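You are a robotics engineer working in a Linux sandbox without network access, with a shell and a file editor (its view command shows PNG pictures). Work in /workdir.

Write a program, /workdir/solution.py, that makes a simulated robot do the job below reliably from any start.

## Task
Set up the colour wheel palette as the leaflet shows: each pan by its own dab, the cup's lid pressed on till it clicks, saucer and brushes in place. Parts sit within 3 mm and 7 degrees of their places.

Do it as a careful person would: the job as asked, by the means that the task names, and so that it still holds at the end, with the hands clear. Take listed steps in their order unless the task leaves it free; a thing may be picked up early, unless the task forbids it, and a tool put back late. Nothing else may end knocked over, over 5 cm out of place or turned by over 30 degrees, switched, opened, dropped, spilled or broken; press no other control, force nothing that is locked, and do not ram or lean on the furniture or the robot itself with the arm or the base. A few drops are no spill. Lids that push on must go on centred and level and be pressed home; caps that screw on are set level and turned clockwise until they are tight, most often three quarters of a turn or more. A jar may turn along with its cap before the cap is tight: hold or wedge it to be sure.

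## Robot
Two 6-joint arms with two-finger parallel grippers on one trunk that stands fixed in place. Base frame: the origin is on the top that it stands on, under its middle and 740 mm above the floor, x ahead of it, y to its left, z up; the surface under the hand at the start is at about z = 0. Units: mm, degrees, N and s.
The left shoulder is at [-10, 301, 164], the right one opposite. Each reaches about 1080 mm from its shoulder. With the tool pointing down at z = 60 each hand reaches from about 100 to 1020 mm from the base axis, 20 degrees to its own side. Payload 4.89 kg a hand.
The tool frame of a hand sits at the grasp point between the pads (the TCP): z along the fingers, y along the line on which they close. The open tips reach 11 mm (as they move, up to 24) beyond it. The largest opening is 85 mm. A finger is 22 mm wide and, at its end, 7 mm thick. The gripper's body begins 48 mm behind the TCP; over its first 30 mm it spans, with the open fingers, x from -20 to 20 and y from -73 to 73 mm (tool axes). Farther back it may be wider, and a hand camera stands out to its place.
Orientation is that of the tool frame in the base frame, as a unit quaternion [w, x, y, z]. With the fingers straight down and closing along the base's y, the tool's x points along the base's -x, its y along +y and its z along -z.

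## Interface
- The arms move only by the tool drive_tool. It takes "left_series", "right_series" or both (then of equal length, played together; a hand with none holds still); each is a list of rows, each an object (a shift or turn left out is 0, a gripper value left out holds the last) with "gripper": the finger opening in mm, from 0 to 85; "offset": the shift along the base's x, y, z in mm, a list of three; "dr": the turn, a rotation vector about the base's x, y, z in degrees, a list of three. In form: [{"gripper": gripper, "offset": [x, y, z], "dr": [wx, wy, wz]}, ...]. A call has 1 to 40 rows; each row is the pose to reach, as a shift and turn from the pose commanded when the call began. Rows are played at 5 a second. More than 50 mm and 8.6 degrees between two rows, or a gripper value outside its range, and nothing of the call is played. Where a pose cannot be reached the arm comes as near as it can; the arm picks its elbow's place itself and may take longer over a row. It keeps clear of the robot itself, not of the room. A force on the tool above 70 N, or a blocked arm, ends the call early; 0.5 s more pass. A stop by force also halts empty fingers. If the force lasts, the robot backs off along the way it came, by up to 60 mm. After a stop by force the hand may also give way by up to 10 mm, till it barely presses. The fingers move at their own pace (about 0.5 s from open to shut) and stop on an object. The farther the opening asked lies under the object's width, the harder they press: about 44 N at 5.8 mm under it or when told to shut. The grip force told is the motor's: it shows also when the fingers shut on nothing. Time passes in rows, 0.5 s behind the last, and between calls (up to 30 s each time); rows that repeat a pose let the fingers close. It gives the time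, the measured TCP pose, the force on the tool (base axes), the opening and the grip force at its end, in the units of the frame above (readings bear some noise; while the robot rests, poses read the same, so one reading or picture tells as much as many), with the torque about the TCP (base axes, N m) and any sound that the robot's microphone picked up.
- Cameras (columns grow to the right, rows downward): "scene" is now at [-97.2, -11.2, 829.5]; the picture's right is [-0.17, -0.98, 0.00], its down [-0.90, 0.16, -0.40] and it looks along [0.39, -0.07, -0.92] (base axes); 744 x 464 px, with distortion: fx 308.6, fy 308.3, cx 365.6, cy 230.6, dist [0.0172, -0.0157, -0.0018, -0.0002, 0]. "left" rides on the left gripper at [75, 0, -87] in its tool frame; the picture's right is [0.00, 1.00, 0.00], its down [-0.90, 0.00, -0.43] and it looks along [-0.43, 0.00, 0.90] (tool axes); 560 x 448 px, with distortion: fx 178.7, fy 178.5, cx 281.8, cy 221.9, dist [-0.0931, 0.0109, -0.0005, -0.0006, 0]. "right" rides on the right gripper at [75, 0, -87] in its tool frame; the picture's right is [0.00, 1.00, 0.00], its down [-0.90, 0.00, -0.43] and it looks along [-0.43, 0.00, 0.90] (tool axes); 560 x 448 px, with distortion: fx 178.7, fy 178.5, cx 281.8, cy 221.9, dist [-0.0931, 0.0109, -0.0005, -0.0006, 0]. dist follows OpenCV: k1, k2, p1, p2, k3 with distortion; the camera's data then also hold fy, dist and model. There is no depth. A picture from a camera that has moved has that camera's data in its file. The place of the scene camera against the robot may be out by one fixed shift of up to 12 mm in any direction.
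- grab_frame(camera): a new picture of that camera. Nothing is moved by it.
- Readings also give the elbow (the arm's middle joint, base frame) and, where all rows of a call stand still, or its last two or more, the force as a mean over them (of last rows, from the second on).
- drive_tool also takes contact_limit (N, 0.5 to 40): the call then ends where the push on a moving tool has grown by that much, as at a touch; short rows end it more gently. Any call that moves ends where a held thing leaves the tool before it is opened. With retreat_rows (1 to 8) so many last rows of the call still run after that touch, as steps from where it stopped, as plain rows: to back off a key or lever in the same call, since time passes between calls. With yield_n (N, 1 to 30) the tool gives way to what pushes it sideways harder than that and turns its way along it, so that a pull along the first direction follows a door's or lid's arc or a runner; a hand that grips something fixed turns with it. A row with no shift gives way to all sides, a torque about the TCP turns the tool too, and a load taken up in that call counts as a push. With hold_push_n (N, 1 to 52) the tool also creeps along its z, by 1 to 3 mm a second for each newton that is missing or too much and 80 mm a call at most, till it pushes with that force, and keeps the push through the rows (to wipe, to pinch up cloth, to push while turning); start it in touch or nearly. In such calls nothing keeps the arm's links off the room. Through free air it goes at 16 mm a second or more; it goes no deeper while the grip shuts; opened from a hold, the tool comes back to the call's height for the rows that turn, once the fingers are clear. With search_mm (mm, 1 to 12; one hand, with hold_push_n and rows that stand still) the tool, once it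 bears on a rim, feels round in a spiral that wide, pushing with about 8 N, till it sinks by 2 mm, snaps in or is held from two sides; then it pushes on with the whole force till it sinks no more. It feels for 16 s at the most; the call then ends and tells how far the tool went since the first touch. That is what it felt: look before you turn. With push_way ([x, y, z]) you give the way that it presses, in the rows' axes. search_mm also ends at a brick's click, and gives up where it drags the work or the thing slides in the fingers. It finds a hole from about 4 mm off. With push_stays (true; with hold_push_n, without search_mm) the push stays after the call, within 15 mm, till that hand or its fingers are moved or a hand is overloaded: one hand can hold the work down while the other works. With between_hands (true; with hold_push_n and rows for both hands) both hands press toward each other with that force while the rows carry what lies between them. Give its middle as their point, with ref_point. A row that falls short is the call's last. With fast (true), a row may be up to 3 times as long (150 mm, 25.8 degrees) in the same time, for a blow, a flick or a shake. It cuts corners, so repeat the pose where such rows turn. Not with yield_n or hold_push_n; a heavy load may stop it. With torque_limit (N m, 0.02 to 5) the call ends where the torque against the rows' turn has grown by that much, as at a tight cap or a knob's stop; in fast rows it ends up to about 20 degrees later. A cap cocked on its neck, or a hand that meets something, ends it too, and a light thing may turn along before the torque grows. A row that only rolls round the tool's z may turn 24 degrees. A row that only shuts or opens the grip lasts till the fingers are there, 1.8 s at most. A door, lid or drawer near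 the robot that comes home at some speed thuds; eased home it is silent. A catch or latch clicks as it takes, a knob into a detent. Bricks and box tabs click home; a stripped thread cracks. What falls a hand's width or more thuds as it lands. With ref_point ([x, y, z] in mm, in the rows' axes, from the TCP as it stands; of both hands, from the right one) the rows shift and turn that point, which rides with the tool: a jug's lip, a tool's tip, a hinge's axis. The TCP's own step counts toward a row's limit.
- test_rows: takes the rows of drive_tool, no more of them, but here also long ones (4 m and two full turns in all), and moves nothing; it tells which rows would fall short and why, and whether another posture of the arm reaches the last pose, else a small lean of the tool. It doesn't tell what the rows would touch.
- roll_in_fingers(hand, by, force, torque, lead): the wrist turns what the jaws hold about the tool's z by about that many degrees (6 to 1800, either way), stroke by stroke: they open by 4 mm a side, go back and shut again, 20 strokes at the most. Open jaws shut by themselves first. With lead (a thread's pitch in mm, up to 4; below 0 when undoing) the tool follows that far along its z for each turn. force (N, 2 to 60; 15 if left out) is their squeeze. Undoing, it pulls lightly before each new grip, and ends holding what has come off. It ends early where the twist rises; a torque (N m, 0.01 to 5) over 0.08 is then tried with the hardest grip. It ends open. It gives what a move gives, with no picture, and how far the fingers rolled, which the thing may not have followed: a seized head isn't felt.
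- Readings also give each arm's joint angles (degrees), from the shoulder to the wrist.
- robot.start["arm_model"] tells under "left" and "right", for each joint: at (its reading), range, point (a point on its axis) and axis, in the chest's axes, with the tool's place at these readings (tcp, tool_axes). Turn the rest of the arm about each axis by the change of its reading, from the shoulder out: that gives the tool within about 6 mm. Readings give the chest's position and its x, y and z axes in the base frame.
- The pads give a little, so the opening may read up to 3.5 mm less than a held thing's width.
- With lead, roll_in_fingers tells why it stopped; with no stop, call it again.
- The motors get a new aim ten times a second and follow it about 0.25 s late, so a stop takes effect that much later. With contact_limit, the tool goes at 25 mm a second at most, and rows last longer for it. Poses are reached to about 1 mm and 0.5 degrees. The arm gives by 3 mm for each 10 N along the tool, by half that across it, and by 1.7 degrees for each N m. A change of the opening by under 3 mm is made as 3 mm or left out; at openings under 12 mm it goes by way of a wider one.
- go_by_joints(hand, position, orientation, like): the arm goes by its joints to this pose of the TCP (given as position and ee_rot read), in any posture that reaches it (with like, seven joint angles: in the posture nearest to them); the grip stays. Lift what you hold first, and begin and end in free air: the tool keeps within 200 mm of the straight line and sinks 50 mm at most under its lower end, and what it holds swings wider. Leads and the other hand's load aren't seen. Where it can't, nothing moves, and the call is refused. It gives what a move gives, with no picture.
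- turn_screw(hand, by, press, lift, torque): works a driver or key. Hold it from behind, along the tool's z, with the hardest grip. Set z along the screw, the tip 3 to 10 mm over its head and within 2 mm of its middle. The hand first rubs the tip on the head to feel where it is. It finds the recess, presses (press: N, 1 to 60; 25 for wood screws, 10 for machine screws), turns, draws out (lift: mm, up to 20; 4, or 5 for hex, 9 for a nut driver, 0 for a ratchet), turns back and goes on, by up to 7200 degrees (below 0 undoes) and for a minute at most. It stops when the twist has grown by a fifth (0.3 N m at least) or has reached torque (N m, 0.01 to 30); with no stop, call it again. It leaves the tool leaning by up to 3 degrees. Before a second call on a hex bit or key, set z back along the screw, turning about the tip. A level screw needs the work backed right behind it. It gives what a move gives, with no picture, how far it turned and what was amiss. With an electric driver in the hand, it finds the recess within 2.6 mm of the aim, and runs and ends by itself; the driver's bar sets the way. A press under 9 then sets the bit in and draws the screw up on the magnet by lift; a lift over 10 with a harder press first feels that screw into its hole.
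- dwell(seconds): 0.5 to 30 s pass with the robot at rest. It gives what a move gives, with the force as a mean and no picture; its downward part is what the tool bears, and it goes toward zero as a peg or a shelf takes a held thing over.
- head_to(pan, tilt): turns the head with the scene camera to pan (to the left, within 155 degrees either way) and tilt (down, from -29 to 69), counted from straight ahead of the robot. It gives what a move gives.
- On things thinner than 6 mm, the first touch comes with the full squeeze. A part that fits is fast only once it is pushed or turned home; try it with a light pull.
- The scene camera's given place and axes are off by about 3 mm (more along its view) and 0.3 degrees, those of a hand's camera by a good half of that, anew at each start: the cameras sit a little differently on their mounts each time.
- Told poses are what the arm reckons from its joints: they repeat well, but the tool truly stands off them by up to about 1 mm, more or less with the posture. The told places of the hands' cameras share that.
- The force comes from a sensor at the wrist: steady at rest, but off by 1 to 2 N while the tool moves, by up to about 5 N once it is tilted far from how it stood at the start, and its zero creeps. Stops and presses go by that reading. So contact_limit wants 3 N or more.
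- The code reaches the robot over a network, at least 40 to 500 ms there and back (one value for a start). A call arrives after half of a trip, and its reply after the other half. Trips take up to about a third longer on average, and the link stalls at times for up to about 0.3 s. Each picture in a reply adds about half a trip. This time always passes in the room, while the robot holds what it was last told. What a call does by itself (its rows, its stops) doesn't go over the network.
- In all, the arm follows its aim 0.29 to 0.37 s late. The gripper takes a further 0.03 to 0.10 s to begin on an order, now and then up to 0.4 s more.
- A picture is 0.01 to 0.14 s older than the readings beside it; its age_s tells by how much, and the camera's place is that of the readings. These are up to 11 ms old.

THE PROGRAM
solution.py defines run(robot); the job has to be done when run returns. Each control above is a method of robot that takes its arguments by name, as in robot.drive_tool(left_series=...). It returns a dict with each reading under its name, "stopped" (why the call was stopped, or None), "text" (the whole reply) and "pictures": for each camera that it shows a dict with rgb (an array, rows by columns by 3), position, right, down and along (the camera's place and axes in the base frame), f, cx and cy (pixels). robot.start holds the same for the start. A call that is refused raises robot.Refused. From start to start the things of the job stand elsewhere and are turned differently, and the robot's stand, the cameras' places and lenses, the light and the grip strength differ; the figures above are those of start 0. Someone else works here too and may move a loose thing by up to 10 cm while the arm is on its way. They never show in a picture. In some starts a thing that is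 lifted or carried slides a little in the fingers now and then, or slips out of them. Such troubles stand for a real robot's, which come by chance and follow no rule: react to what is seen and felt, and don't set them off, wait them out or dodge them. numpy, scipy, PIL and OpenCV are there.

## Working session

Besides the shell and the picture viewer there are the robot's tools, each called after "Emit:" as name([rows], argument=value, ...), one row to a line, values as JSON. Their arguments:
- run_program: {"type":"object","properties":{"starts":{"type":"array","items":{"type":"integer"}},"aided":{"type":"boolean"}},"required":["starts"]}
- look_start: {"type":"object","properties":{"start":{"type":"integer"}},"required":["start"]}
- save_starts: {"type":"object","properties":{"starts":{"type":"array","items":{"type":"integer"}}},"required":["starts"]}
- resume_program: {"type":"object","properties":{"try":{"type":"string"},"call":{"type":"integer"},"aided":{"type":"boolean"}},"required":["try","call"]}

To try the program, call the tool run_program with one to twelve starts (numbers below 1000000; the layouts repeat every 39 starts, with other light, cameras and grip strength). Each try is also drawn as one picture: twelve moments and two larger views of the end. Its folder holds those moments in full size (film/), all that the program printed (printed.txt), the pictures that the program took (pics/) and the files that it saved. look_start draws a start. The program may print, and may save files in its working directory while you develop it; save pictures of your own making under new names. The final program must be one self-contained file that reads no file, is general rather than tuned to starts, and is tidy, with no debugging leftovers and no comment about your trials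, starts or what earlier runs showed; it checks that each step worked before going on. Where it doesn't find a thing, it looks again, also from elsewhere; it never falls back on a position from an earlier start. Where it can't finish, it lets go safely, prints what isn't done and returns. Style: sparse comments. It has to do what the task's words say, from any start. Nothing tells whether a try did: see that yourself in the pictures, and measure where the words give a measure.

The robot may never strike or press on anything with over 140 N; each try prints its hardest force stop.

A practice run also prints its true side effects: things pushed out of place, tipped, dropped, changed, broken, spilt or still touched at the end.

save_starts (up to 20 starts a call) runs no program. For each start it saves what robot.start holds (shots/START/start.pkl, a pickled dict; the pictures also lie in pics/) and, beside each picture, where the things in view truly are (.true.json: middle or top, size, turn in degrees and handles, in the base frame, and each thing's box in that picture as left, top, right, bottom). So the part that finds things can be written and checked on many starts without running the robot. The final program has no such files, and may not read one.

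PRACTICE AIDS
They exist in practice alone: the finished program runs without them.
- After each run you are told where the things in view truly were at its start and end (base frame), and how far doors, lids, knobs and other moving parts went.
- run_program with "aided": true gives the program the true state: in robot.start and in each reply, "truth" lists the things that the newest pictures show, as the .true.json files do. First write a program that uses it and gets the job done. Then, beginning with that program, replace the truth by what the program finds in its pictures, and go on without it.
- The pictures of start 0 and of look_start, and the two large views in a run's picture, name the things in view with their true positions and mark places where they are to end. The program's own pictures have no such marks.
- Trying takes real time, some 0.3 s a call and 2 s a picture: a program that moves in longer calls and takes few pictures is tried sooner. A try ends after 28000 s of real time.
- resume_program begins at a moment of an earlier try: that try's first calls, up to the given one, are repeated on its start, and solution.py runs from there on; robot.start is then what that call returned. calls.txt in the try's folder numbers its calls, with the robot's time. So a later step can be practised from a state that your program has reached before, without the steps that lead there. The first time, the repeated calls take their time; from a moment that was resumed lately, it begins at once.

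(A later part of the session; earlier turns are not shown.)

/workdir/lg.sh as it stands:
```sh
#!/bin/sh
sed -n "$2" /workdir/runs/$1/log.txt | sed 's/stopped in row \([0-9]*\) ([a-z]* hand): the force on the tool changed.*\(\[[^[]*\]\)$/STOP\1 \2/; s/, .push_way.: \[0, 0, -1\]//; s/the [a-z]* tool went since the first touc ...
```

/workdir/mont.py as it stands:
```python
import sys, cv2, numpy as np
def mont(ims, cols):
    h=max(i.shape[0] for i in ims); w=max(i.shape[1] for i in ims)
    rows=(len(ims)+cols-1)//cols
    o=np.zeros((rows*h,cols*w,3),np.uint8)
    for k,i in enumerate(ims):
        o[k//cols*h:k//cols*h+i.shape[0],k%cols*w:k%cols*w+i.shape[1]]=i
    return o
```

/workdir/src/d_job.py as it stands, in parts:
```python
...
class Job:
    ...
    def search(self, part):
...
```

```bash
cd /workdir && cat src/b_parts.py
```

```text
# ---------------------------------------------------------------- the parts

MAT = 6.
WIDE, NARROW = (7, 5, 3, 2, 1, 1), (4, 3, 2, 1, 1)


def silhouette(view, T, solid, spacing=2.2):
    """Points of a convex solid (in its own frame) on its outline in the view, with the outward image normals."""
    uv = view.project(apply(T, solid))
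    order = cv2.convexHull(uv.astype(np.float32), returnPoints=False)[:, 0]
    order = np.r_[order, order[0]]
    length = np.r_[0, np.cumsum(norm(np.diff(uv[order], axis=0)))]
    count = int(np.clip(length[-1] / spacing, 24, 70))
    at = np.interp((np.arange(count) + .5) / count * length[-1], length, np.arange(len(order)))
    below = np.minimum(at.astype(int), len(order) - 2)
    a, b, t = order[below], order[below + 1], (at - below)[:, None]
    normals = unit(uv[b] - uv[a])[:, ::-1] * [1, -1]
    return solid[a] * (1 - t) + solid[b] * t, normals * np.sign(dot(normals, uv[a] - uv.mean(0)))[:, None]


def moved(T, x, pivot):
    """The pose T, turned by x[3:6] about its point pivot and shifted by x[:3]."""
    R = rotation(x[3:6]) @ T[:3, :3]
    return frame(apply(T, pivot) + x[:3] - R @ pivot, R)


def leaving(colour):
    """Rates steps out of a patch of that colour, whether lit or shaded."""
    own = tint(colour)

    def slope(inner, outer):
        before, after, lighter = norm(tint(inner) - own), norm(tint(outer) - own), whitening(inner, outer)
        step = np.maximum(lighter, -lighter / 2) + 3 * (after - before)
        return step / (1 + (before / (.04 + .35 * norm(own))) ** 2)

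    return slope


def mismatch(looks, paint, spread):
    hue, saturation, lightness = paint
    along, across = looks[:2] @ yawed(hue)[:2, :2]
    return norm(np.array([(along - saturation) / max(.012 + .25 * min(along, saturation), .02),
                          across / (.012 + .06 * saturation), (looks[2] - lightness) / spread]))


def mean_backing(backing):
    return np.nansum(backing) / max(np.isfinite(backing).sum(), 1)


def crisp(slope):
    """The slope without soft shadow edges, averaged along the outline."""
    def rate(inner, outer):
        steps = slope(inner, outer)
        return cv2.blur(steps - .7 * cv2.blur(steps, (13, 1), borderType=cv2.BORDER_REPLICATE), (1, 3))

    return rate


def best_turns(rate, layers, seens, angles):
    """Rates each top view turned by each angle; gives the best mean rating per cell and the angle that had it."""
    rows, columns = seens[0].shape
    big, maps = int(np.hypot(rows, columns)), []
    for angle in angles:
        turn = cv2.getRotationMatrix2D((columns / 2, rows / 2), angle, 1)
        turn[:, 2] += (big - columns) / 2, (big - rows) / 2
        total = 0
        for image, seen in zip(layers, seens):
            score = rate(cv2.warpAffine(np.float32(image), turn, (big, big)))
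            score = cv2.warpAffine(score, turn, (columns, rows), flags=cv2.WARP_INVERSE_MAP)
            total = total + cv2.dilate(score, np.ones((3, 3))) * seen
        maps.append(total / np.maximum(sum(seens), 1.3))
    return cv2.GaussianBlur(np.max(maps, 0), (0, 0), .8), np.array(angles)[np.argmax(maps, 0)]


def spot_rectangles(views, xs, ys, z, half):
    """Rated poses at which the views show an even rectangle of those half sides with sharp, straight edges."""
    a, b = np.round(np.array(half) / (xs[1] - xs[0])).astype(int)
    kernel = np.array([[-.5, 0, 1, 0, -.5]])

    def size_of(image):
        return np.sqrt(cv2.transform(image * image, np.ones((1, 3))))

    def rate(image):
        ends = cv2.filter2D(cv2.blur(image, (1, 3)), -1, kernel)
        flanks = cv2.filter2D(cv2.blur(image, (3, 1)), -1, kernel.T)
        busy = size_of(ends) + size_of(flanks)
        inside = cv2.blur(busy, (2 * a - 11, max(2 * b - 11, 1))) * 1.3 + .006
        sides = []
        for bend, axis, window, slack, offset in ((ends, 1, (1, 2 * b - 5), (1, 3), a),
                                                  (flanks, 0, (2 * a - 7, 1), (3, 1), b)):
            line = cv2.dilate(size_of(cv2.blur(bend, window)), np.ones(slack))
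            clutter = cv2.dilate(cv2.blur(busy, window), np.ones(slack))
            sides += [np.roll(line, s, axis) / (np.roll(clutter, s, axis) + inside) for s in (-offset, offset)]
        return np.sqrt(np.sqrt(np.prod(np.array(sides) + .1, 0))) - .1

    tops, seens = zip(*(view.top_view(xs, ys, z) for view in views))
    best, angles = best_turns(rate, [shades(rgb) for rgb in tops], seens, range(0, 180, 10))
    return [(score, frame([x, y, z], yawed(angles[at]))) for score, x, y, at in peaks(best, xs, ys, 70, 17)]


class Part:
    """A thing to be placed. Its frame sits in the middle of its underside; pose is None while it is lost."""
    size = solid = balls = lows = None
    seat_turns = range(0, 360, 20)
    radius, squeeze, depth, level_bonus = 0, 4.5, PALETTE_TOP - WELL_FLOOR, .03
    least_slant, pushes, roll_axis, play = 0, (4, 7), 0, 2.5

    def __init__(self, name, seat):
        self.name, self.seat, self.size = name, seat, np.array(self.size, float)
        self.pose, self.views, self.lost, self.done = None, [], True, False
        self.misses = []

    def found(self, T, views):
        self.pose, self.views, self.lost = T, list(views), False

    def missed(self):
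        self.lost = True
        self.misses.append(self.middle(self.pose)[:2])

    def doubted(self, T):
        """Whether the part was believed to be there twice before, and was not."""
        return sum(norm(self.middle(T)[:2] - miss) < 16 for miss in self.misses) > 1

    @staticmethod
    def upright(T):
        return T[2, 2] > .65

    def middle(self, T):
        return apply(T, UP * self.size[2] / 2)

    def rest(self, T):
        """The frame and the size of the part as it lies: z is the axis that is most nearly up."""
        k = abs(T[2, :3]).argmax()
        z, x = np.eye(3)[k] * np.sign(T[2, k]), np.eye(3)[int(k == 0)]
        turn = np.c_[x, np.cross(z, x), z]
        size = self.size @ abs(turn)
        return frame(UP * self.size[2] / 2 - z * size[2] / 2, turn), size

    def tilt(self, T):
        return angle_between((T @ self.rest(T)[0])[:3, 2], UP)

    def twist(self, T, other):
        return 0 if self.radius else abs(wrap(heading(T[:3, 0]) - heading(other[:3, 0]), 180))

    def levelled(self, T):
        return moved(T, np.r_[0, 0, 0, swing((T @ self.rest(T)[0])[:3, 2], UP)], self.solid.mean(0))

    def lowest(self, T):
        return (apply(T, self.balls[:, :3])[:, 2] - self.balls[:, 3]).min()

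    def blocks(self):
        middle, yaw = self.middle(self.pose), heading((self.pose @ self.rest(self.pose)[0])[:3, 0])
        points, size = apply(self.pose, self.balls[:, :3]), self.balls[0, 3]
        reach = (points - middle) @ yawed(yaw)[:, :2]
        if self.round_now():
            return [block(middle, points[:, 2].max() + size, norm(reach).max() + size)]
        return [block(middle, points[:, 2].max() + size, size, abs(reach).max(0), yaw)]

    def round_now(self):
        return self.radius > 0 and abs(self.pose[2, 2]) > .65

    def heights(self):
        """How far above its underside the fingertips may be when they grip it as it lies."""
        return self.lows if self.round_now() or not self.radius else (self.radius - 4.5, self.radius - 3)

    @property
    def above(self):
        return self.rest(self.pose)[1][2] - self.heights()[0] + 14

    def grips(self, level):
        """Ways to hold the part as it lies: costs, tool poses in its frame, widths, openings, and which are exact.

        Level 0 holds it nearly straight, 1 leans the hand, and 2 and 3 also grip it askew or off its middle.
        """
        rest, size = self.rest(self.pose)
        leans = range(-36, 66, (4, 4, 5, 10)[level]) if level else range(-16, 17, 8)
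        odd = ([0], [0], (-1, 0, 1), (-2, -1, 0, 1, 2))[level]
        turns = range(0, 360, (60 if level > 1 else 20) if self.round_now() else 90)
        lean, turn, low, shift, skew, roll = (
            a.ravel() for a in np.meshgrid(leans, turns, self.heights(), np.unique(np.sign(odd)), odd, odd))
        width, length = np.where(turn % 180 == 0, size[[1, 0], None], size[:2, None])
        sin = np.sin(np.radians(lean))
        R = rotation(np.outer(lean, [0, 1, 0])) @ DOWN
        tip = np.c_[shift * (0 if self.round_now() else np.minimum(.29 * length, 16)) - 11 * sin, 0 * sin,
                    low - 2 * abs(lean) / 65 + 11 * abs(sin) + 3.6 * (roll != 0) - 10]
        wrist = frame(10 * UP, yawed(turn + 16 * skew) @ rotation(np.outer(roll, [12, 0, 0])))
        tools = rest @ wrist @ frame(tip - fingertip(np.minimum(width, 85) - 2)[:, None] * R[:, :, 2], R)
        slant = angle_between(tools[:, :3, 2], -UP)
        righted = (tools[:, 2, :3] @ (rotation(np.outer(range(-35, 66, 5), [0, 1, 0])) @ DOWN)[:, 2].T).max(1)
        askew = (1 - abs(tools[:, self.roll_axis, 1])) * (not self.upright(self.pose))
        cost = (5 * askew + slant / (3 if self.round_now() else 8) + 12 * (1 - righted) + (low - low.min()) / 2
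                + 2.5 * abs(shift) + 2 * abs(skew) + 3 * abs(roll))
        exact = (skew == 0) & (roll == 0) & (slant < 47)
        return [a[width < 60] for a in (cost, tools, width, width + 12 + 8 * abs(skew), exact)]

    def awkward(self, T):
        """The cost of being put down in that attitude."""
        tilt = angle_between(T[:3, 2], UP)
        return tilt / 6 if tilt < 28 else 10 + self.tilt(T) / 3 + tilt / 15

    def spot_fallen(self, views, area, ground):
        return []

    def contour(self, view, T):
        return silhouette(view, T, self.solid)

    def fit(self, views, start, reaches, prior):
        """The pose near start that fits the views, and the outline's backing in each view."""
        pivot, spin = self.solid.mean(0), start[:3, 2] * self.radius

        def outline(view, x):
            points, normals = self.contour(view, moved(start, x, pivot))

            def pixels(x):
                return view.project(apply(moved(start, x, pivot), points)) + (x[6] - .4) * normals

            return pixels, normals, view.scale(apply(start, pivot))

        x, backing = fit_edges(views, outline, np.zeros(7), crisp(self.slope(views, start)), reaches,
                               lambda x: np.r_[prior(moved(start, x, pivot)), x[6] * 3, x[3:6] @ spin])
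        return moved(start, x, pivot), backing

    def measure(self, views, start, reaches=WIDE):
        """Fits the part as lying level and as lying tilted; gives the better pose and its backing per view."""
        axis, height, results = self.rest(start)[0][:3, 2], self.middle(start)[2], []
        level_bonus, play = self.level_bonus if self.upright(start) else .1, 8 if len(views) > 1 else 1
        for T, freedom, bonus in ((self.levelled(start), .01, level_bonus), (start, .7, 0)):
            T, backing = self.fit(views, T, reaches,
                                  lambda T: np.r_[(self.middle(T)[2] - height) / play, T[:2, :3] @ axis / freedom])
            results.append((np.mean(np.concatenate([[0]] + backing)) + bonus, T, backing))
        _, T, backing = max(results, key=lambda result: result[0])
        return T, np.array([b.mean() if len(b) > 8 else np.nan for b in backing])


class Pan(Part):
    size = (34, 22, 16)
    solid = cuboid((-15.7, 15.7), (-9.7, 9.7), (12.5, 15.5))
    body = cuboid((-17, 17), (-11, 11), (0, 12))
    balls = np.c_[cuboid((-14, 0, 14), (-8, 8), (3, 13)), np.full(12, 3.5)]
    seat_turns, lows = (0, 180), (6, 8, 9.5)

    def __init__(self, colour, on_deck):
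        angle, *self.paint = PAINTS[colour]
        self.on_deck = on_deck
        super().__init__(colour + ' pan', frame(R=yawed(angle)) @ frame([72, 0, WELL_FLOOR]))

    def top_face(self, T):
        return self.body[np.argsort(apply(T, self.body)[:, 2])[4:]]

    def contour(self, view, T):
        return silhouette(view, T, self.solid if self.upright(T) else self.top_face(T))

    def colour(self, views, T):
        """The colour of the paint, or of the body's upper face if the pan has fallen over."""
        if self.upright(T):
            points = cuboid(np.linspace(-11, 11, 6), (-5, 0, 5), [15.5])
        else:
            face = self.top_face(T)
            points = np.vstack([face * t + face.mean(0) * (1 - t) for t in (.15, .3, .45, .6)])
        rgb = seen_colours(views, apply(T, points))
        rgb = rgb[np.argsort(rgb.max(1))][:max((rgb.max(1) < 235).sum(), len(rgb) // 3)]
        return np.median(rgb, 0) if len(rgb) else np.ones(3)

    def slope(self, views, T):
        return leaving(self.colour(views, T)) if self.upright(T) else lambda inner, outer: whitening(outer, inner)

    def looks(self, views, T):
        """Tint of the paint, and its lightness against the surroundings."""
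        colour = self.colour(views, T)
        around = seen_colours(views, ring(30) + self.middle(T) * [1, 1, 0] + UP * MAT).mean(1)
        return np.r_[tint(colour), np.log((colour.mean() + 5) / (np.median(np.r_[around, 150]) + 5))]

    def coloured(self, views, T):
        looks = self.looks(views, T)
        if self.upright(T):
            return 1.3 - self.unlike(looks, T, .45) / 5
        return 1.1 - mismatch(looks, BARE_WHITE, .3) / 6 + (self.paint_edge(views, T) - .3) / 2 * (T[2, 2] > -.7)

    def paint_edge(self, views, T):
        """0 to 1: how well the strip of paint shows beside the wall of a pan that lies on its side."""
        rgb = seen_colours(views, apply(T, cuboid(np.linspace(-12, 12, 9), [9.7 * np.sign(T[2, 1])], (13.5, 14.5))))
        hue, saturation, lightness = self.paint
        expected = np.r_[2.5 * saturation * yawed(hue)[:2, 0], (lightness - BARE_WHITE[2]) / 3]
        step = (shades(rgb) - shades(self.colour(views, T))) * [1, 1, 1 / 3] / dot(expected, expected)
        along = step @ expected
        return np.clip(along - norm(step * norm(expected) - np.outer(along, unit(expected))), 0, 1).sum() / max(len(rgb), 1)

    def rolled(self, T, roll):
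        """The pose in which the pan lies where it is at T, rolled by that much from upright."""
        other = frame(R=yawed(heading(T[:3, 0])) @ rotation([roll, 0, 0]))
        return shifted(other, (self.middle(T) - self.middle(other)) * [1, 1, 0] + (self.lowest(T) - self.lowest(other)) * UP)

    def measure(self, views, start, reaches=WIDE):
        if self.upright(start):
            return Part.measure(self, views, start, reaches)
        starts = [start] + [self.rolled(start, roll) for roll in (0, 90, -90, 180)]
        starts = [T for T in starts if T is start or T[:3, 2] @ start[:3, 2] < .7]
        return max((Part.measure(self, views, T, reaches) for T in starts),
                   key=lambda found: 2 * mean_backing(found[1]) + min(self.coloured(views, found[0]), 1.1))

    def spot_fallen(self, views, area, ground):
        found = []
        for roll, half, height in ((90, (17, 6.3), 22), (180, (17, 11), 16)):
            turn = frame(R=rotation([roll, 0, 0]))
            for score, face in spot_rectangles(views, *area(1.25), ground + height, half):
                T = face @ turn @ frame(-self.top_face(turn).mean(0))
                found.append((score - mismatch(self.looks(views, T), BARE_WHITE, .3) / 12, T))
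        return found

    def unlike(self, looks, T, spread=.27):
        """How unlike this pan's paint those looks at the pose T are; about 1 is usual."""
        own, rival = mismatch(looks, self.paint, spread), mismatch(looks, BARE_WHITE, .25)
        if self.on_deck(T[:3, 3]):
            rival = min(rival, mismatch(looks, EMPTY_WELL, .17))
        return own + 3 * (rival + 1 < own)


class Round(Part):
    """The cup and the saucer; they are measured by the inner edge of their rims."""

    def __init__(self, name, seat, radius, height, rim, low, hue, saturation):
        self.size, self.radius, self.lows = (2 * radius, 2 * radius, height), radius, (low, low + 3)
        self.hue, self.saturation, self.solid = hue, saturation, ring(rim, height, 40)
        self.balls = np.c_[np.vstack([ring(radius - 4, z, 8) for z in (4, height - 4)]), np.full(16, 4.5)]
        super().__init__(name, seat)

    def slope(self, views, T):
        return whitening

    def coloured(self, views, T):
        rgb = seen_colours(views, apply(T, ring(19, self.size[2])))
        return hue_match(rgb, self.hue, self.saturation).sum() / max(len(rgb), 1)

    def spot(self, views, area, ground):
        """Rated places where the views show a ring of this part's colour and size."""
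        xs, ys = area(2.)
        radius = norm(plane(*[np.arange(-44, 44.1, 2)] * 2, 0))
        band, outside = (radius > 14) & (radius < 24), (radius > 35) & (radius < 44)
        kernel, total, count = band / band.sum() - .6 * outside / outside.sum(), 0, 0
        for view in views:
            rgb, seen = view.top_view(xs, ys, self.size[2] + ground)
            total = total + cv2.filter2D(hue_match(rgb, self.hue, self.saturation) * seen, -1, kernel) * seen
            count = count + seen
        total = total / np.maximum(count, 1.3)
        return [(score, frame([x, y, ground])) for score, x, y, _ in peaks(total, xs, ys, 6, 15)]


class Lid(Round):
    level_bonus, squeeze, depth, pushes, play = .05, 6, 8, (4, 8, 16), 4

    def __init__(self):
        super().__init__('lid', frame([0, 0, WELL_FLOOR + 36]), 26.5, 12, 26.8, 2.5, 54, .15)
        self.solid = np.vstack([ring(26.8, z, 40) for z in (1.5, 11)])

    def slope(self, views, T):
        return lambda inner, outer: 4 * (tint(inner) - tint(outer)) @ yawed(self.hue)[:2, 0]


class Brush(Part):
    size = (12, 12, 140)
    solid = cuboid([0], [0], (22, 92))
    balls = np.c_[cuboid([0], [0], np.linspace(7, 133, 10)), np.full(10, 7.5)]
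    radius, lows, squeeze, depth = 6, [73.5], 8, SOCKET_TOP - WELL_FLOOR
    least_slant, roll_axis, play = 22, 1, 4

    def __init__(self, name, side, red):
        super().__init__(name, frame([123.6, 33.1 * side, WELL_FLOOR]))
        self.red = red

    def awkward(self, T):
        return abs(angle_between(T[:3, 2], UP) - 90) / 3

    def hidden(self, T):
        """How much of the foot is inside a holder."""
        return 22 * (self.upright(T) and T[2, 3] < 20)

    def holder(self):
        return [block(self.pose[:3, 3], 29, 12)] if self.upright(self.pose) else []

    def blocks(self):
        return super().blocks() + self.holder()

    def handle(self, rgb):
        """Grows with a colour's likeness to this brush's handle."""
        return tint(rgb) @ np.float32([3, -3]) if self.red else -np.log(rgb.max(-1) + 15)

    def slope(self, views, T):
        return lambda inner, outer: self.handle(inner) - self.handle(outer)

    def contour(self, view, T):
        """The flanks of the handle and the fronts of its ends."""
        front = unit(apply(inverse(T), view.origin) * [1, 1, 0])
        side, foot = np.cross(UP, front), self.hidden(T)
        pairs = [(5.4 * s * side + z * UP, s * side) for s in (-1, 1) for z in np.linspace(foot + 12, 86, 14)]
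        pairs += [(5 * front * (z > 0) + s * side + z * UP, way * UP)
                  for z, way in ((foot, -1), (92, 1)) for s in (-1.5, 0, 1.5)]
        points, outward = np.array(pairs).transpose(1, 0, 2)
        return points, unit(view.project(apply(T, points + outward)) - view.project(apply(T, points)))

    def evidence(self, views, feet, axis=UP):
        """For each of the feet, how well slanting views show the handle with its ferrule, and a holder round it."""
        total, count, foot = 0, 0, 22 * (axis[2] > .65)
        for view in views:
            ray = view.origin - feet - 100 * axis
            side = unit(np.cross(axis, ray))
            front = np.cross(side, axis)

            def likeness(z, aside=0):
                return self.handle(view.sample(feet + z * axis + aside * side + 5 * front * (aside == 0))[0])

            flanks = [likeness(z) - np.maximum(likeness(z, -11), likeness(z, 11)) for z in range(foot + 12, 90, 9)]
            ends = np.clip([likeness(85) - likeness(101), likeness(foot + 12) - likeness(foot - 10)], -.3, .5)
            holder = [hue_match(view.sample(feet + 22 * axis + 9 * way)[0], 25, .08) for way in (front, side, -side)]
            weight = view.sample(feet + 60 * axis)[1] * np.clip((angle_between(ray, axis) - 8.5) / 13, 0, 1)
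            total = total + weight * np.array([np.clip(flanks, -.3, .5).mean(0) + ends.mean(0), np.mean(holder, 0)])
            count = count + weight
        return total / np.maximum(count, .5)

    def coloured(self, views, T):
        return self.evidence(views, T[None, :3, 3], T[:3, 2])[0, 0] + .1

    def spot(self, views, area, ground):
        xs, ys = area(2.)
        handle, holder = self.evidence(views, plane(xs, ys, MAT))
        score = cv2.GaussianBlur(handle + holder / 2 - .5, (0, 0), .7)
        return [(score, frame([x, y, MAT])) for score, x, y, _ in peaks(score, xs, ys, 6, 10)]

    def spot_fallen(self, views, area, ground):
        def rate(image):
            ridge = np.clip(image - np.maximum(np.roll(image, 5, 0), np.roll(image, -5, 0)), -.3, .5)
            beyond = np.minimum(*(np.roll(cv2.blur(ridge, (7, 1)), s, 1) for s in (-28, 28)))
            return 2 * cv2.blur(ridge, (43, 1)) - np.maximum(beyond, 0) * 2

        xs, ys = area(2.)
        tops, seens = zip(*(view.top_view(xs, ys, ground + 6) for view in views))
        layers = [np.where(seen, self.handle(rgb), self.handle(np.float32([[150] * 3]))) for rgb, seen in zip(tops, seens)]
        best, angles = best_turns(rate, layers, seens, range(0, 180, 5))
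        return [(score, frame([x, y, ground + 6], yawed(angles[at]) @ rotation([0, 90, 0])) @ frame(-46 * UP))
                for score, x, y, at in peaks(best, xs, ys, 12, 20)]

    def tuft(self, views, T):
        """How much the ferrule and the hair stand out where they would be at this pose."""
        total = 0
        for view in views:
            side = unit(np.cross(T[:3, 2], view.origin - apply(T, 110 * UP)))
            line = apply(T, cuboid([0], [0], range(98, 128, 3)))
            rgb, seen = view.sample(line + np.multiply.outer([0, -10, 10], side)[:, None])
            total += (np.minimum(norm(shades(rgb[1:]) - shades(rgb[0])).min(0), .4) * seen[0]).mean()
        return total

    def measure(self, views, start, reaches=WIDE):
        if not self.upright(start):
            T, backing = Part.measure(self, views, start, (12, 9, *reaches))
            turned = T @ frame(92 * UP, rotation([180, 0, 0]))
            return Part.measure(self, views, turned, reaches) if self.tuft(views, turned) > self.tuft(views, T) else (T, backing)
        T, backing = self.fit(views, start, reaches, lambda T: np.r_[T[2, 3] - start[2, 3], T[:2, 2] * 100])
        slants = [angle_between(view.origin - apply(T, 100 * UP), UP) for view in views]
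        return T, np.array([b.mean() if len(b) > 8 and slant > 14 else np.nan for b, slant in zip(backing, slants)])


def leaflet_parts(on_deck):
    return [Pan(colour, on_deck) for colour in PAINTS] + [
        Round('cup', frame([0, 0, WELL_FLOOR]), 24, 44, 22.3, 22, -150, .07), Lid(),
        Round('saucer', frame([-136, 0, WELL_FLOOR]), 24, 18, 21, 7.5, 165, .05),
        Brush('quill brush', -1, False), Brush('wash brush', 1, True)]
```

```bash
cd /workdir && cat src/c_arm.py src/x_dev.py; cat t_seat.py dev.py
```

```text
# ---------------------------------------------------------------- moving

class Trouble(Exception):
    """A step did not work; the caller looks again and retries."""


class NoWay(Trouble):
    """No way to do it was found, and nothing was touched."""


class Arm:
    def __init__(self, job, name, side):
        self.job, self.robot, self.name, self.side = job, job.robot, name, side
        self.width = self.asked = 85.
        self.load = np.zeros((0, 4))
        self.camera_shift, self.white = np.zeros(3), np.ones(3)
        self.held = self.grip = None

    def reading(self, key):
        return self.job.state[f'{self.name}_{key}']

    @property
    def pose(self):
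        w, x, y, z = self.reading('ee_rot')
        return frame(self.reading('position'), Rotation.from_quat([x, y, z, w]).as_matrix())

    @property
    def other(self):
        return next(arm for arm in self.job.arms if arm is not self)

    def coords(self, T):
        """Inverse of tool_pose, with the yaw unwound to the turn that the wrist really has."""
        lean = swing(-UP, T[:3, 2])
        yaw = heading((rotation(-lean) @ T[:3, :3] @ DOWN)[:, 0])
        posture = Posture(self.side, T[None])
        wound = posture.pan[0] - posture.roll[0]
        return np.r_[T[:3, 3], wound + wrap(yaw - wound), lean[:2]]

    def balls(self, T, width, load):
        local = np.vstack([hand_balls(width), load])
        posture = Posture(self.side, T)
        hand = T[:, None, :3, 3] + local[:, :3] @ T[:, :3, :3].transpose(0, 2, 1)
        centres = np.concatenate([hand, posture.wrist, posture.forearm], 1)
        return centres, np.r_[local[:, 3], 45, 45, 53, [52] * 6], posture

    def clearance(self, T, blocks, width=None, load=None):
        """For each pose, the least room to the robot itself, to the furniture and to the blocks."""
        T = np.reshape(T, (-1, 4, 4))
        p, r, posture = self.balls(T, self.width if width is None else width, self.load if load is None else load)
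        own = [(segment_distance(p[:, :-6], a[:, None], b[:, None]) - r[:-6] - size).min(1)
               for a, b, size in posture.bars]
        q, sizes, away = self.other.balls(self.other.pose[None], self.other.width, self.other.load)
        big, theirs = r > 15, sizes > 15
        near = [(norm(p[:, big, None] - q[0, theirs]) - r[big, None] - sizes[theirs]).min((1, 2)) - 15]
        near += [(segment_distance(p, a[0], b[0]) - r - size).min(1) - 15 for a, b, size in away.bars]
        fixed = np.minimum(segment_distance(p, *MAST) - 20, block_distance(p, STAND)) - 2
        around = np.minimum(self.job.furniture_distance(p), block_distance(p, blocks))
        return np.min([posture.room, np.min(own, 0) - 2, *near, (np.minimum(fixed, around) - r).min(1)], 0)

    def rows(self, poses, width=None):
        start = self.pose
        grip = {} if width is None else {'gripper': float(width)}
        rows, turn = [], np.zeros(3)
        for T in poses:
            short = rotvec(T[:3, :3] @ start[:3, :3].T)
            turn = min((short, short - 360 * unit(short)), key=lambda v: norm(v - turn))
            rows.append({'offset': (T[:3, 3] - start[:3, 3]).tolist(), 'dr': turn.tolist(), **grip})
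        return rows

    def drive(self, rows, **options):
        try:
            self.job.state = self.robot.drive_tool(**{self.name + '_series': rows}, **options)
        except self.robot.Refused as refusal:
            raise Trouble(f'move refused: {refusal}')
        if self.job.cup.done and re.search('heard:.*(snap|click)', self.job.state['text']):
            self.job.clicked = True
        return self.job.state['stopped']

    def off(self, T):
        return norm(self.pose[:3, 3] - T[:3, 3]), norm(rotvec(self.pose[:3, :3] @ T[:3, :3].T))

    def reaches(self, poses):
        poses = poses[np.unique(np.linspace(0, len(poses) - 1, 30).round().astype(int))]
        try:
            reply = self.robot.test_rows(**{self.name + '_series': self.rows(poses)})
        except self.robot.Refused:
            return False
        return 'fall short' not in reply['text']

    @staticmethod
    def sample(corners, step, turn=7.5):
        """Poses along straight legs through the corners, at most step and turn apart."""
        path = []
        for a, b in zip(corners, corners[1:]):
            d = b - a
            count = max(norm(d[:3]) / step, np.hypot(d[3], norm(d[4:])) / turn)
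            if count > .02:
                path.append(np.linspace(a, b, int(count) + 2)[1:])
        return [tool_pose(leg) for leg in path or [corners[-1][None]]]

    def routes(self, a, b):
        """Ever more roundabout ways from a to b, as lists of corners."""
        def lifted(q, z, straight):
            back = UP if straight else -tool_pose(q)[:3, 2]
            return np.r_[q[:3] + back * max(z - q[2], 0) / max(back[2], .5), q[3:]]

        yield [a, b]
        heights = [z for z in (80, 120, 160, 200, 250, 310) if z > min(a[2], b[2]) + 10] or [0]
        for z in heights:
            yield [a, lifted(b, z, False), b]
            yield [a, lifted(a, z, False), b]
            for straight in (False, True):
                yield [a, lifted(a, z, straight), lifted(b, z, straight), b]
        rng = np.random.default_rng(0)
        for k in range(260):
            ends = [lifted(q, q[2] + rng.uniform(0, 40 + k), rng.random() < .4) for q in (a, b)]
            hub = ends[0] + rng.uniform(0, 1, 6) * (ends[1] - ends[0])
            hub[:3] = rng.uniform(250, 470), hub[1] + rng.normal() * (30 + k / 3), rng.uniform(80, 130 + k)
            hub[4:] *= rng.random()
            yield [a, ends[0], hub, ends[1], b]

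    def plan(self, goal, width, margin=14.):
        """Routes to the goal, best first; near its ends a route may be as tight as they are."""
        a, b = self.coords(self.pose), self.coords(goal)
        blocks = self.job.blocks()
        ends = self.clearance(tool_pose([a, b]), blocks, width)
        found, good = [], 0
        for corners in self.routes(a, b):
            path = np.concatenate(self.sample(corners, 14., 7.5))
            gone = np.cumsum(np.r_[0, norm(np.diff(path[:, :3, 3], axis=0))])
            wanted = np.minimum(margin, np.minimum(ends[0] - 1 + gone / 5, ends[1] - 1 + (gone[-1] - gone) / 5))
            lack = max((wanted - self.clearance(path, blocks, width)).max(), 0)
            if lack < margin - 4:
                effort = sum(len(leg) + 1 for leg in self.sample(corners, 45.))
                found.append((effort + 10 * lack, len(found), corners))
                good += lack == 0
                if good >= (1 if len(corners) < 5 else 4):
                    break
        return [corners for _, _, corners in sorted(found)]

    def travel(self, goal, width=None):
        """Goes round all known obstacles to the goal, and brings the fingers to width on the way."""
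        if width is not None and width < self.width - 10:
            self.fingers(width)
        for corners in self.plan(goal, self.width if width is None else max(width, self.width))[:5]:
            legs = self.sample(corners, 36. if len(self.load) else 46.)
            if self.reaches(np.concatenate(legs)):
                break
        else:
            raise NoWay('no clear way')
        poses = []
        for leg in legs:
            if len(leg) > 1:
                last = self.coords(leg[-2]) * .3 + self.coords(leg[-1]) * .7
                leg = np.insert(leg, -1, tool_pose(last), 0)
            poses += list(leg)
        while poses:
            count, start = 0, self.pose[:3, :3]
            while count < min(len(poses), 40) and norm(rotvec(poses[count][:3, :3] @ start.T)) < 165:
                count += 1
            stopped = self.drive(self.rows(poses[:count], width))
            self.width = self.width if width is None else width
            if stopped or self.off(poses[count - 1])[0] > 6:
                raise Trouble(f'stopped on the way: {stopped}')
            poses = poses[count:]

    def line(self, goal, step=15., width=None, **options):
        """A straight move; returns why it was stopped, if it was."""
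        poses = self.sample([self.coords(self.pose), self.coords(goal)], step, 5.)[0]
        stopped = self.drive(self.rows(poses, width), **options)
        self.width = self.width if width is None else width
        return stopped

    def settle(self, goal):
        for _ in range(2):
            shift, turn = self.off(goal)
            if shift > .8 or turn > .6:
                self.line(goal)

    def fingers(self, width):
        self.drive([{'gripper': float(min(width, 85))}] * 2)
        self.asked, self.width = width, max(width, self.reading('opening'))

    def take(self, part, grip):
        """Notes that the part is held, with the tool at the pose grip in its frame."""
        self.held, self.grip = part, grip
        self.load = np.c_[apply(inverse(grip), part.balls[:, :3]), part.balls[:, 3]]

    def holds(self):
        return self.held is not None and self.reading('opening') > (self.asked + self.width) / 2

    def check_hold(self):
        if not self.holds():
            raise Trouble('it slipped out of the fingers')

    def let_go(self, width):
        if not self.held.lost:
            self.held.found(self.pose @ inverse(self.grip), [])
        self.held, self.load = None, np.zeros((0, 4))
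        self.fingers(width)

    def look(self):
        picture = self.robot.grab_frame(camera=self.name)['pictures'][self.name]
        return View(picture, self)


import pickle, time, traceback
_run = run
ONLY=[];DROP={}
def run(robot):
    LOG=[];f=open('log.txt','w');TR={};J=[]
    np.set_printoptions(precision=1,suppress=True,linewidth=200)
    TN={'cup':'water cup','lid':'splash lid','saucer':'glazed saucer'}
    def tn(p): return TN.get(p.name,p.name.replace(' pan',' paint pan'))
    def upd(r):
        t=r.get('truth') if isinstance(r,dict) else None
        if isinstance(t,dict): t=t['things']
        for u in t or []: TR[u['name']]=u
    upd(robot.start)
    def w(*a): print(f"{J[0].state['time_s']:6.1f}" if J else '',*a,file=f,flush=True)
    def err(p,T=None):
        T=p.pose if T is None else T;u=TR.get(tn(p))
        if T is None: return 'none'
        s=f"{p.middle(T)} t{angle_between(T[:3,2],UP):.0f}"
        if u: s+=f" err {p.middle(T)-u['centre']} y{0 if p.radius else wrap(heading(T[:3,0])-u['yaw'],180):.0f} truetilt {u['tilt']}"
        return s
    class R:
        Refused=robot.Refused;start=robot.start;n=0
        def __getattr__(s,k):
            def call(**kw):
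                R.n+=1;arm=next((a for a in J[0].arms if a.held),None) if J else None
                if k=='drive_tool' and arm and len(kw)==1 and DROP.get(arm.held.name) and TAG[-1].startswith('insert') and len(kw[arm.name+'_series'])>3:
                    lean,frac=DROP[arm.held.name].pop(0);key=arm.name+'_series';rows=kw[key]
                    r=robot.drive_tool(**{key:rows[:max(int(len(rows)*frac),1)]});J[0].state=r
                    if lean: robot.drive_tool(**{key:[{'offset':[0,0,4.*i],'dr':(arm.pose[:3,1]*lean*i/10).tolist()} for i in range(1,11)]})
                    robot.drive_tool(**{key:[{'gripper':arm.asked+25}]*5});r=robot.drive_tool(**{key:[{'gripper':arm.asked}]*2});r['stopped']='DROPPED'
                else: r=getattr(robot,k)(**kw)
                upd(r)
                if k=='drive_tool':
                    o={a:b for a,b in kw.items() if 'series' not in a};h='left' if 'left_series' in kw else 'right'
                    snd=[l for l in r['text'].split('\n') if 'sound' in l or 'heard' in l or 'click' in l or 'thud' in l or 'went since' in l]
                    if o or r['stopped'] or snd: w(f'   #{R.n}',o,'z',r[h+'_position'][2],'F',r[h+'_contact_force'],'o',r[h+'_opening'],re.sub(r'; the commanded.*|\(\w+ hand\)|stopped in|the force on the tool changed by as much as was asked','',str(r['stopped']))[:110],snd)
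                if k=='test_rows' and 'fall short' in r['text']: w('   TEST',r['text'][:160].replace('\n',' '))
                return r
            return call
    R.TR=TR;R.tn=staticmethod(tn)
    init=Job.__init__
    def i2(s,r): init(s,r);J.append(s)
    Job.__init__=i2
    look=Arm.look
    def l2(s):
        v=look(s);LOG.append(dict(view=dict(v.__dict__,arm=None,rgb=v.rgb.round().clip(0,255).astype(np.uint8)),hand=s.name,tag=TAG[-1],truth=dict(TR),n=R.n,shift=s.camera_shift,white=s.white,palette=J[0].palette,grip=s.grip if s.held else None,poses={p.name:p.pose for p in J[0].parts}));return v
    Arm.look=l2;TAG=['']
    def hook(cls,name,after):
        fn=getattr(cls,name)
        def g(s,*a,**k):
            TAG.append(name+' '+' '.join(x.name for x in a if isinstance(x,Part)))
            try: r=fn(s,*a,**k)
            except Trouble as e:
                if not hasattr(e,'seen'): w('!!',TAG[-1],e)
                e.seen=1;raise
            finally: TAG.pop()
            if after: after(s,r,*a)
            return r
        setattr(cls,name,g)
    last=[None]
    for c in (Part,Brush):
        def mk(fn):
            def m(s,*a):
                r=fn(s,*a);last[0]=r;return r
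            return m
        c.measure=mk(c.measure)
    hook(Job,'survey',lambda s,r,*a:w('survey',s.palette_coords(),[x.camera_shift for x in s.arms],'lost',[p.name for p in s.parts if p.lost],*[f'\n      {p.name} {err(p)}' for p in s.parts if not p.done and not p.lost and tn(p) in TR and norm(p.middle(p.pose)-TR[tn(p)]['centre'])>5]))
    hook(Job,'observe',lambda s,r,p,v:w('  obs',err(p),'b',(last[0][1]*100).round(),'c',round(p.coloured(v[-1:],p.pose),2)))
    hook(Job,'reach_for',lambda s,r,p:w(f'reach #{R.n}',p.name,r[0].name,r[0].coords(p.pose@r[1]),'slant',round(angle_between(r[1][:3,2],-UP)),r[2],r[3]))
    hook(Job,'pick',lambda s,r,p:w('  picked',r[0].reading('opening'),r[0].reading('finger_force'),inverse(r[0].grip)[:3,3]))
    hook(Job,'measure_in_hand',lambda s,r,arm,v:w('  in hand',inverse(arm.grip)[:3,3],err(arm.held,arm.pose@inverse(arm.grip)),'pal',s.palette_coords()))
    hook(Job,'insert',lambda s,r,arm,p:w('  home',(arm.pose@inverse(arm.grip)-s.seat(p))[:3,3]))
    lf=[None];fit=Part.fit
    def f2(s,*a): lf[0]=fit(s,*a);return lf[0]
    Part.fit=f2
    hook(Job,'at_seat',lambda s,r,p,v:w('  SEATED' if r else '  ?seat',p.name,(lf[0][0]-s.seat(p))[:3,3],round(p.twist(lf[0][0],s.seat(p))),round(np.mean(np.r_[lf[0][1][0],0]),2),round(p.coloured([v],lf[0][0]),2),err(p,s.seat(p))))
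    hook(Job,'examine',lambda s,r,p,v:w('  EXAM ok' if p.done else '  !!NOT SEATED',p.name,p.middle(last[0][0])-p.middle(s.seat(p)),err(p,last[0][0]),(last[0][1]*100).round(),round(p.coloured(v,last[0][0]),2)))
    for n in ('set_aside','calibrate','overlook','search','track_palette','look_across','confirm','press_lid','review','inspect')+(('confirm_look','circle_palette') if hasattr(Job,'confirm_look') else ()): hook(Job,n,(lambda s,r,*a:w('  aside done')) if n=='set_aside' else (lambda s,r,*a:w('  click',s.clicked)) if n=='press_lid' else (lambda s,r,*a:w(f'  {"review"} done')) if n=='review' else None)
    if ONLY:
        pl=Job.place
        def p2(s,p):
            if p.name in ONLY: return pl(s,p)
            p.done=True
        Job.place=p2
    try: _run(R())
    except Exception: w(traceback.format_exc());print(traceback.format_exc()[-600:])
    job=J[0]
    for p in job.parts:
        u=TR.get(tn(p));S=job.seat(p)
        if p.name not in('lid','saucer') and u and (norm(p.middle(S)-u['centre'])>2.6 or u['tilt']>4 or (not p.radius and abs(wrap(heading(S[:3,0])-u['yaw'],180))>5)): w('FINAL off',p.name,err(p,S))
    w('END',R.n,time.process_time())
    pickle.dump(LOG,open('log.pkl','wb'))
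from dev import *
from multiprocessing import Pool
DECK[0]=True
def one(r):
    V=dviews(r[5:]);out=[]
    for name,p in PARTS.items():
        if not isinstance(p,Pan): continue
        for c in [v for v in V if v.tag=='confirm '+name]:
            u=c.truth[tname(p)];S=c.palette@p.seat;m=p.middle(S)
            if norm(m-u['centre'])>6: continue
            O=[v for v in V if v.n>c.n and norm(v.origin-m)<230 and v.sample(apply(S,p.solid))[1].all() and v.grip is None and angle_between(v.origin-m,UP)<50
               and norm(np.array(v.truth[tname(p)]['centre'])-u['centre'])<1.1 and v.truth[tname(p)]['tilt']==u['tilt'] and angle_between(v.origin-m,c.origin-m)>25 and v.hand==c.hand]
            O=sorted(O,key=lambda v:norm(v.origin-m))
            for k in (1,2):
                if len(O)<k: continue
                W=[c]+O[:k];x,_=fit_palette(W,np.r_[c.palette[:2,3],heading(c.palette[:3,0])]);S=flat_pose(x)@p.seat
                T,b=p.measure(W,S);F,bf=p.fit(W,S,WIDE,lambda T:np.r_[(p.middle(T)[2]-17)/8,T[:2,2]/.7])
                G,bg=p.fit(W,S,NARROW,lambda T:np.r_[(T[2,3]-S[2,3])*3,T[:2,2]*150])
                out.append((r[5:],name,k,u['tilt'],*(p.middle(T)-p.middle(S)),p.tilt(T),(p.middle(F)-p.middle(S))[2],p.tilt(F),np.concatenate(bf).mean(),np.concatenate(bg).mean(),norm((G-S)[:2,3])))
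    return out
if __name__=='__main__':
    with Pool(2) as P: R=sum(P.map(one,sorted(glob.glob('runs/019_*')+glob.glob('runs/021_*'))),[])
    pickle.dump(R,open('tmp/seat.pkl','wb'))
import glob,pickle,sys,time
for f in ['a_geom','b_view','b_palette','b_parts','c_arm','d_job']: exec(compile(open(f'src/{f}.py').read(),f,'exec'))
from mont import mont
np.set_printoptions(precision=2,suppress=True,linewidth=200)
class FA: pass
def dviews(r):
    L=pickle.load(open(f'runs/{r}/log.pkl','rb'));A={h:FA() for h in ('left','right')};V=[]
    for l in L:
        v=View.__new__(View);v.__dict__.update(l['view']);v.raw=v.rgb;v.rgb=v.rgb.astype(np.float32);a=v.arm=A[l['hand']];a.camera_shift=l['shift'];a.white=l['white']
        v.__dict__.update({k:l[k] for k in ('hand','tag','truth','n','palette','grip','poses')});V.append(v)
    return V
TN={'cup':'water cup','lid':'splash lid','saucer':'glazed saucer'}
def tname(p): return TN.get(p.name,p.name.replace(' pan',' paint pan'))
DECK=[False];PARTS={p.name:p for p in leaflet_parts(lambda p:DECK[0])}
def crop(v,c3,draw=(),W=250,mm=90,label=''):
    c=v.project(np.array([c3],float))[0];w=int(mm*v.scale(np.array(c3,float)));k=W/w
    im=cv2.resize(cv2.getRectSubPix(v.raw,(w,w),tuple(map(float,c))),(W,W),interpolation=cv2.INTER_CUBIC)
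    for col,P in draw:
        for p in v.project(P): cv2.circle(im,tuple(map(int,((p-c+w/2)*k-.5).round())),1,col,-1)
    cv2.putText(im,label or f'{v.n} {v.tag[:14]}',(3,12),0,.4,(0,0,255));return im
def save(ims,cols,f='tmp/a.png'): cv2.imwrite(f,mont(ims,cols)[...,::-1])
```

```bash
cd /workdir && grep -n "teal" runs/021_start101/log.txt | cut -c1-150 | head -20; n=$(grep -n "reach.*teal" runs/021_start101/log.txt | head -1 | cut -d: -f1); ./lg.sh 021_start101 "$((n-1)),$((n+22))p"
```

```text
107: 463.6 reach #275 teal pan right [ 217.4 -315.5   37.6 -102.1  -19.6    4.2] slant 20 34.0 True
117: 502.4   ?seat teal pan [ 0.2 -1.4 -0. ] 2 0.56 1.25 [235.6 -33.2  17. ] t0 err [-0.4  1.8 -3. ] y-1 truetilt 21
118: 505.1   !!NOT SEATED teal pan [ 0.4 -1.3  3.3] [236.1 -34.6  20.3] t16 err [0.1 0.4 0.3] y0 truetilt 21 [69. 83.] 1.26
119: 511.9   SEATED teal pan [ 0.   0.2 -0. ] 1 0.76 1.01 [237.1 -33.9  17. ] t0 err [ 1.1  1.1 -3. ] y-1 truetilt 21
225: 846.7   SEATED teal pan [-0.5  1.2 -0. ] 0 0.76 1.25 [235.3 -33.2  17. ] t0 err [-0.7  1.8 -3. ] y-1 truetilt 21
234: 855.3 FINAL off teal pan [235.3 -33.2  17. ] t0 err [-0.7  1.8 -3. ] y-1 truetilt 21
 457.3   obs [ 216.5 -319.7   14.4] t0 err [-0.5  0.3  0.4] y-0 truetilt 0 b [83. 77. 86.] c 1.17
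 463.6 reach #275 teal pan right [ 217.4 -315.5   37.6 -102.1  -19.6    4.2] slant 20 34.0 True
 463.6   obs [ 216.7 -319.1   14.6] t5 err [-0.3  0.9  0.6] y-0 truetilt 0 b [86. 88.] c 1.12
 466.7    #279 {'contact_limit': 6} z 40.8 F [-0.6, 0.2, 1.3] o 46.4
 471.4   picked 34.1 20.8 [ 5.9  0.4 33.8]
 474.8   in hand [ 6.2  0.4 34. ] [239.9 -32.7  45.2] t1 err [-0.1  1.3  0.2] y-0 truetilt 5 pal [310.5 -32.3 -90.4]
 476.8    #287 {'contact_limit': 4} z 47.8 F [-0.8, 0.3, 1.7] o 34.1  row 8 :  []
 479.1    #288 {'contact_limit': 7} z 45.5 F [-0.4, 1.0, 4.3] o 33.2  row 6 :  []
 481.0    #289 {'hold_push_n': 8, 'search_mm': 4} z 45.7 F [-3.6, 1.4, 8.0] o 32.8 None ['went: [-3.2, -1.2, -0.3]']
 498.5   home [-2.3 -1.5  2.9]
 500.4    #291 {'contact_limit': 15} z 69.7 F [-1.0, 0.4, 1.3] o 41.1
 502.4   ?seat teal pan [ 0.2 -1.4 -0. ] 2 0.56 1.25 [235.6 -33.2  17. ] t0 err [-0.4  1.8 -3. ] y-1 truetilt 21
 505.1   !!NOT SEATED teal pan [ 0.4 -1.3  3.3] [236.1 -34.6  20.3] t16 err [0.1 0.4 0.3] y0 truetilt 21 [69. 83.] 1.26
 511.9   SEATED teal pan [ 0.   0.2 -0. ] 1 0.76 1.01 [237.1 -33.9  17. ] t0 err [ 1.1  1.1 -3. ] y-1 truetilt 21
 522.8   obs [286.7 198.6  11.1] t0 err [ 0.7 -1.4 -2.9] y-0 truetilt 0 b [57. 49. 67.] c 1.24
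 529.5 reach #309 grey pan left [286.7 190.   32.3 -90.4  44.   -0.3] slant 44 34.0 True
 529.5   obs [286.9 198.6  17.3] t0 err [ 0.9 -1.4  3.3] y-0 truetilt 0 b [57. 54.] c 1.24
 532.6 reach #313 grey pan left [286.9 193.5  40.5 -90.5  24.   -0.2] slant 24 34.0 True
 532.6   obs [286.2 199.1  14.6] t9 err [ 0.2 -0.9  0.6] y-0 truetilt 0 b [50. 59. 66.] c 1.23
 539.1 reach #318 grey pan left [ 285.1  198.8   41.  -180.3    0.8  -14.7] slant 24 22.0 True
 539.1   obs [287.1 199.1  14.3] t0 err [ 1.1 -0.9  0.3] y1 truetilt 0 b [41. 51. 62. 80.] c 0.98
 542.9 reach #322 grey pan left [ 292.5  199.1   40.3 -179.4   -0.2   24. ] slant 24 22.0 True
 542.9   obs [287.1 199.2  14.3] t0 err [ 1.1 -0.8  0.3] y0 truetilt 0 b [38. 54. 62. 78. 49.] c 1.12
 544.8    #325 {'contact_limit': 6} z 40.6 F [1.3, -0.5, -0.9] o 34.1
```

```bash
cd /workdir && n=$(grep -n "reach.*beige" runs/021_start42/log.txt | head -1 | cut -d: -f1); ./lg.sh 021_start42 "$((n-1)),$((n+18))p"; echo; n=$(grep -n "reach.*green" runs/019_start48/log.txt | head -1 | cut -d: -f1); ./lg.sh 019_start48 "$((n-1)),$((n+12))p"
```

```text
 408.1   obs [ 278.5 -429.7   14.1] t17 err [0.5 0.3 1.1] y-1 truetilt 18 b [56. 52. 67.] c 1.06
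 413.2 reach #249 beige pan right [ 279.3 -436.2   35.5   99.3   17.     2. ] slant 0 22.0 True
 413.2   obs [ 279.1 -432.1   10.2] t0 err [ 1.1 -2.1 -2.8] y1 truetilt 18 b [52. 47.] c 1.13
 415.6 reach #253 beige pan right [ 279.8 -435.7   34.2  100.9   15.7    3. ] slant 16 22.0 True
 415.6   obs [ 279.  -432.2   10.2] t0 err [ 1.  -2.2 -2.8] y0 truetilt 18 b [51. 45. 46.] c 1.16
 418.9    #257 {'contact_limit': 6} z 33.7 F [-0.2, 0.1, -0.3] o 34.0
 424.4   picked 22.0 16.3 [ 5.4 -0.8 31.6]
 429.7   in hand [ 5.8 -0.3 31.5] [291.   24.2  44.2] t1 err [ 1.  -1.8 -2.8] y-0 truetilt 16 pal [327.8 -39.4 -90.7]
 433.0    #266 {'contact_limit': 4} z 42.1 F [-0.2, 0.4, 0.5] o 22.0  row 10 :  []
 435.9   home [-0.2  0.6  1.3]
 437.2    #268 {'contact_limit': 15} z 69.0 F [-1.0, 0.2, -1.0] o 29.2
 439.2   ?seat beige pan [-0.9  2.9  0. ] 0 0.59 1.17 [292.4  23.4  17. ] t0 err [ 1.4 -2.6 -3. ] y0 truetilt 12
 441.8   !!NOT SEATED beige pan [ 0.7  0.  -7.3] [293.2  23.4   9.7] t0 err [  2.2  -2.6 -10.3] y-0 truetilt 12 [46. 72.] 0.89
 450.6 !! pick beige pan no grip can be reached
 478.7 survey [327.6 -38.4 -90.5] [array([-0.8,  1.7,  3.2]), array([-1.9,  1. ,  1.4])] lost []
 486.6   ?seat beige pan [ 1.9 -1.8  0. ] 2 0.57 1.16 [291.4  24.4  17. ] t0 err [ 0.4 -1.6 -3. ] y1 truetilt 12
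 490.9   !!NOT SEATED beige pan [-1.   3.   1.8] [290.5  27.5  18.8] t14 err [-0.5  1.5 -1.2] y0 truetilt 12 [69. 75.] 1.05
 494.6   obs [290.6  27.5  19.4] t12 err [-0.4  1.5 -0.6] y0 truetilt 12 b [64. 71. 68.] c 1.19
 499.6 reach #305 beige pan left [292.3  24.9  42.7 119.5   3.4   2.6] slant 8 22.0 True
 499.6   obs [290.5  27.2  19.6] t10 err [-0.5  1.2 -0.4] y-1 truetilt 12 b [82. 53.] c 0.96

 348.2   obs [275.4 370.6  13.3] t0 err [ 0.4  0.6 -0.7] y-0 truetilt 0 b [86. 82. 88.] c 1.11
 362.1 reach #235 green pan left [280.7 369.5  39.2 168.5   4.8  23.5] slant 24 22.0 True
 362.1   obs [275.4 370.2  14.6] t0 err [0.4 0.2 0.6] y-1 truetilt 0 b [89. 84.] c 1.17
 363.2    #238 {'contact_limit': 6} z 40.7 F [-0.1, -1.5, 0.0] o 34.4
 367.6   picked 21.8 18.1 [ 9.1 -0.4 33.4]
 377.3   in hand [10.7 -0.7 33.5] [231.3 -96.3  44.3] t2 err [0.3 1.7 1.3] y-0 truetilt 1 pal [252.5 -30.2  12.1]
 379.5    #248 {'contact_limit': 4} z 50.8 F [-0.4, 1.2, -0.5] o 21.8  row 7 :  []
 381.5    #249 {'contact_limit': 7} z 46.7 F [-0.2, 0.9, 1.1] o 21.8  row 6 :  []
 383.3   home [ 0.3 -0.2  2.9]
 384.6    #251 {'contact_limit': 15} z 71.6 F [0.5, 1.0, -0.8] o 29.2
 386.4   SEATED green pan [-0.5 -2.3  0. ] 1 0.72 1.23 [230.4 -98.4  17. ] t0 err [ 0.4  2.6 -3. ] y1 truetilt 12
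 398.3   obs [ 174.1 -343.5   11.8] t17 err [ 0.1  0.5 -0.2] y-0 truetilt 14 b [41. 68. 81.] c 1.02
 402.0 reach #262 teal pan right [ 173.6 -337.7   37.1   33.7  -24.6   16.2] slant 40 22.0 True
 402.0   obs [ 174.2 -343.5   11.6] t16 err [ 0.2  0.5 -0.4] y0 truetilt 14 b [86. 79.] c 1.03
```

```bash
cd /workdir && cat > t_home.py <<'E'
import re,glob,sys,numpy as np
rows=[]
for d in sorted(sum([glob.glob(f'runs/{r}_*/log.txt') for r in sys.argv[1:]],[])):
    name=None;sp=0;L=open(d).read().split('\n')
    for i,l in enumerate(L):
        m=re.search(r'reach #\d+ (.*?) (left|right)',l)
        if m: name=m[1];sp=0;last=None
        if 'search_mm' in l: sp+=1
        m=re.search(r'home \[(.*)\]',l)
        if m and 'pan' in name:
            z=float(m[1].split()[2]);t=None
            for k in L[i+1:i+6]:
                mm=re.search(r'(SEATED|\?seat|EXAM).*truetilt (\d+)',k)
                if mm: t=int(mm[2]);break
            rows.append((d[5:-8],name,sp,z,t))
for sp in (0,1,2):
    z=np.array([r[3] for r in rows if r[2]==sp and r[4] is not None and r[4]<3])
    if len(z): print(sp,len(z),np.percentile(z,[0,2,10,50,90,98,100]).round(1))
print([r for r in rows if r[4] is None or r[4]>=3 or r[3]>1.7])
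E
python3 t_home.py 019 021
```

```text
0 125 [-0.9 -0.6 -0.2  0.3  1.1  1.6  2. ]
1 62 [-2.9 -1.4 -0.5  0.4  1.5  2.6  3.1]
2 2 [2.6 2.6 2.6 2.6 2.6 2.6 2.6]
[('019_start40', 'brown pan', 0, 2.0, 0), ('019_start48', 'pink pan', 2, 2.6, 0), ('019_start48', 'green pan', 0, 2.9, 12), ('019_start55', 'orange pan', 1, 2.1, 0), ('019_start57', 'green pan', 0, 1.9, 0), ('021_start101', 'teal pan', 1, 2.9, 21), ('021_start42', 'beige pan', 0, 1.3, 12), ('021_start44', 'grey pan', 1, 2.7, 0), ('021_start44', 'black pan', 1, 2.2, 0), ('021_start70', 'red pan', 1, 3.1, 0), ('021_start70', 'brown pan', 1, 1.8, 0), ('021_start75', 'black pan', 1, 2.3, 0), ('021_start96', 'blue pan', 2, 2.6, 0)]
```

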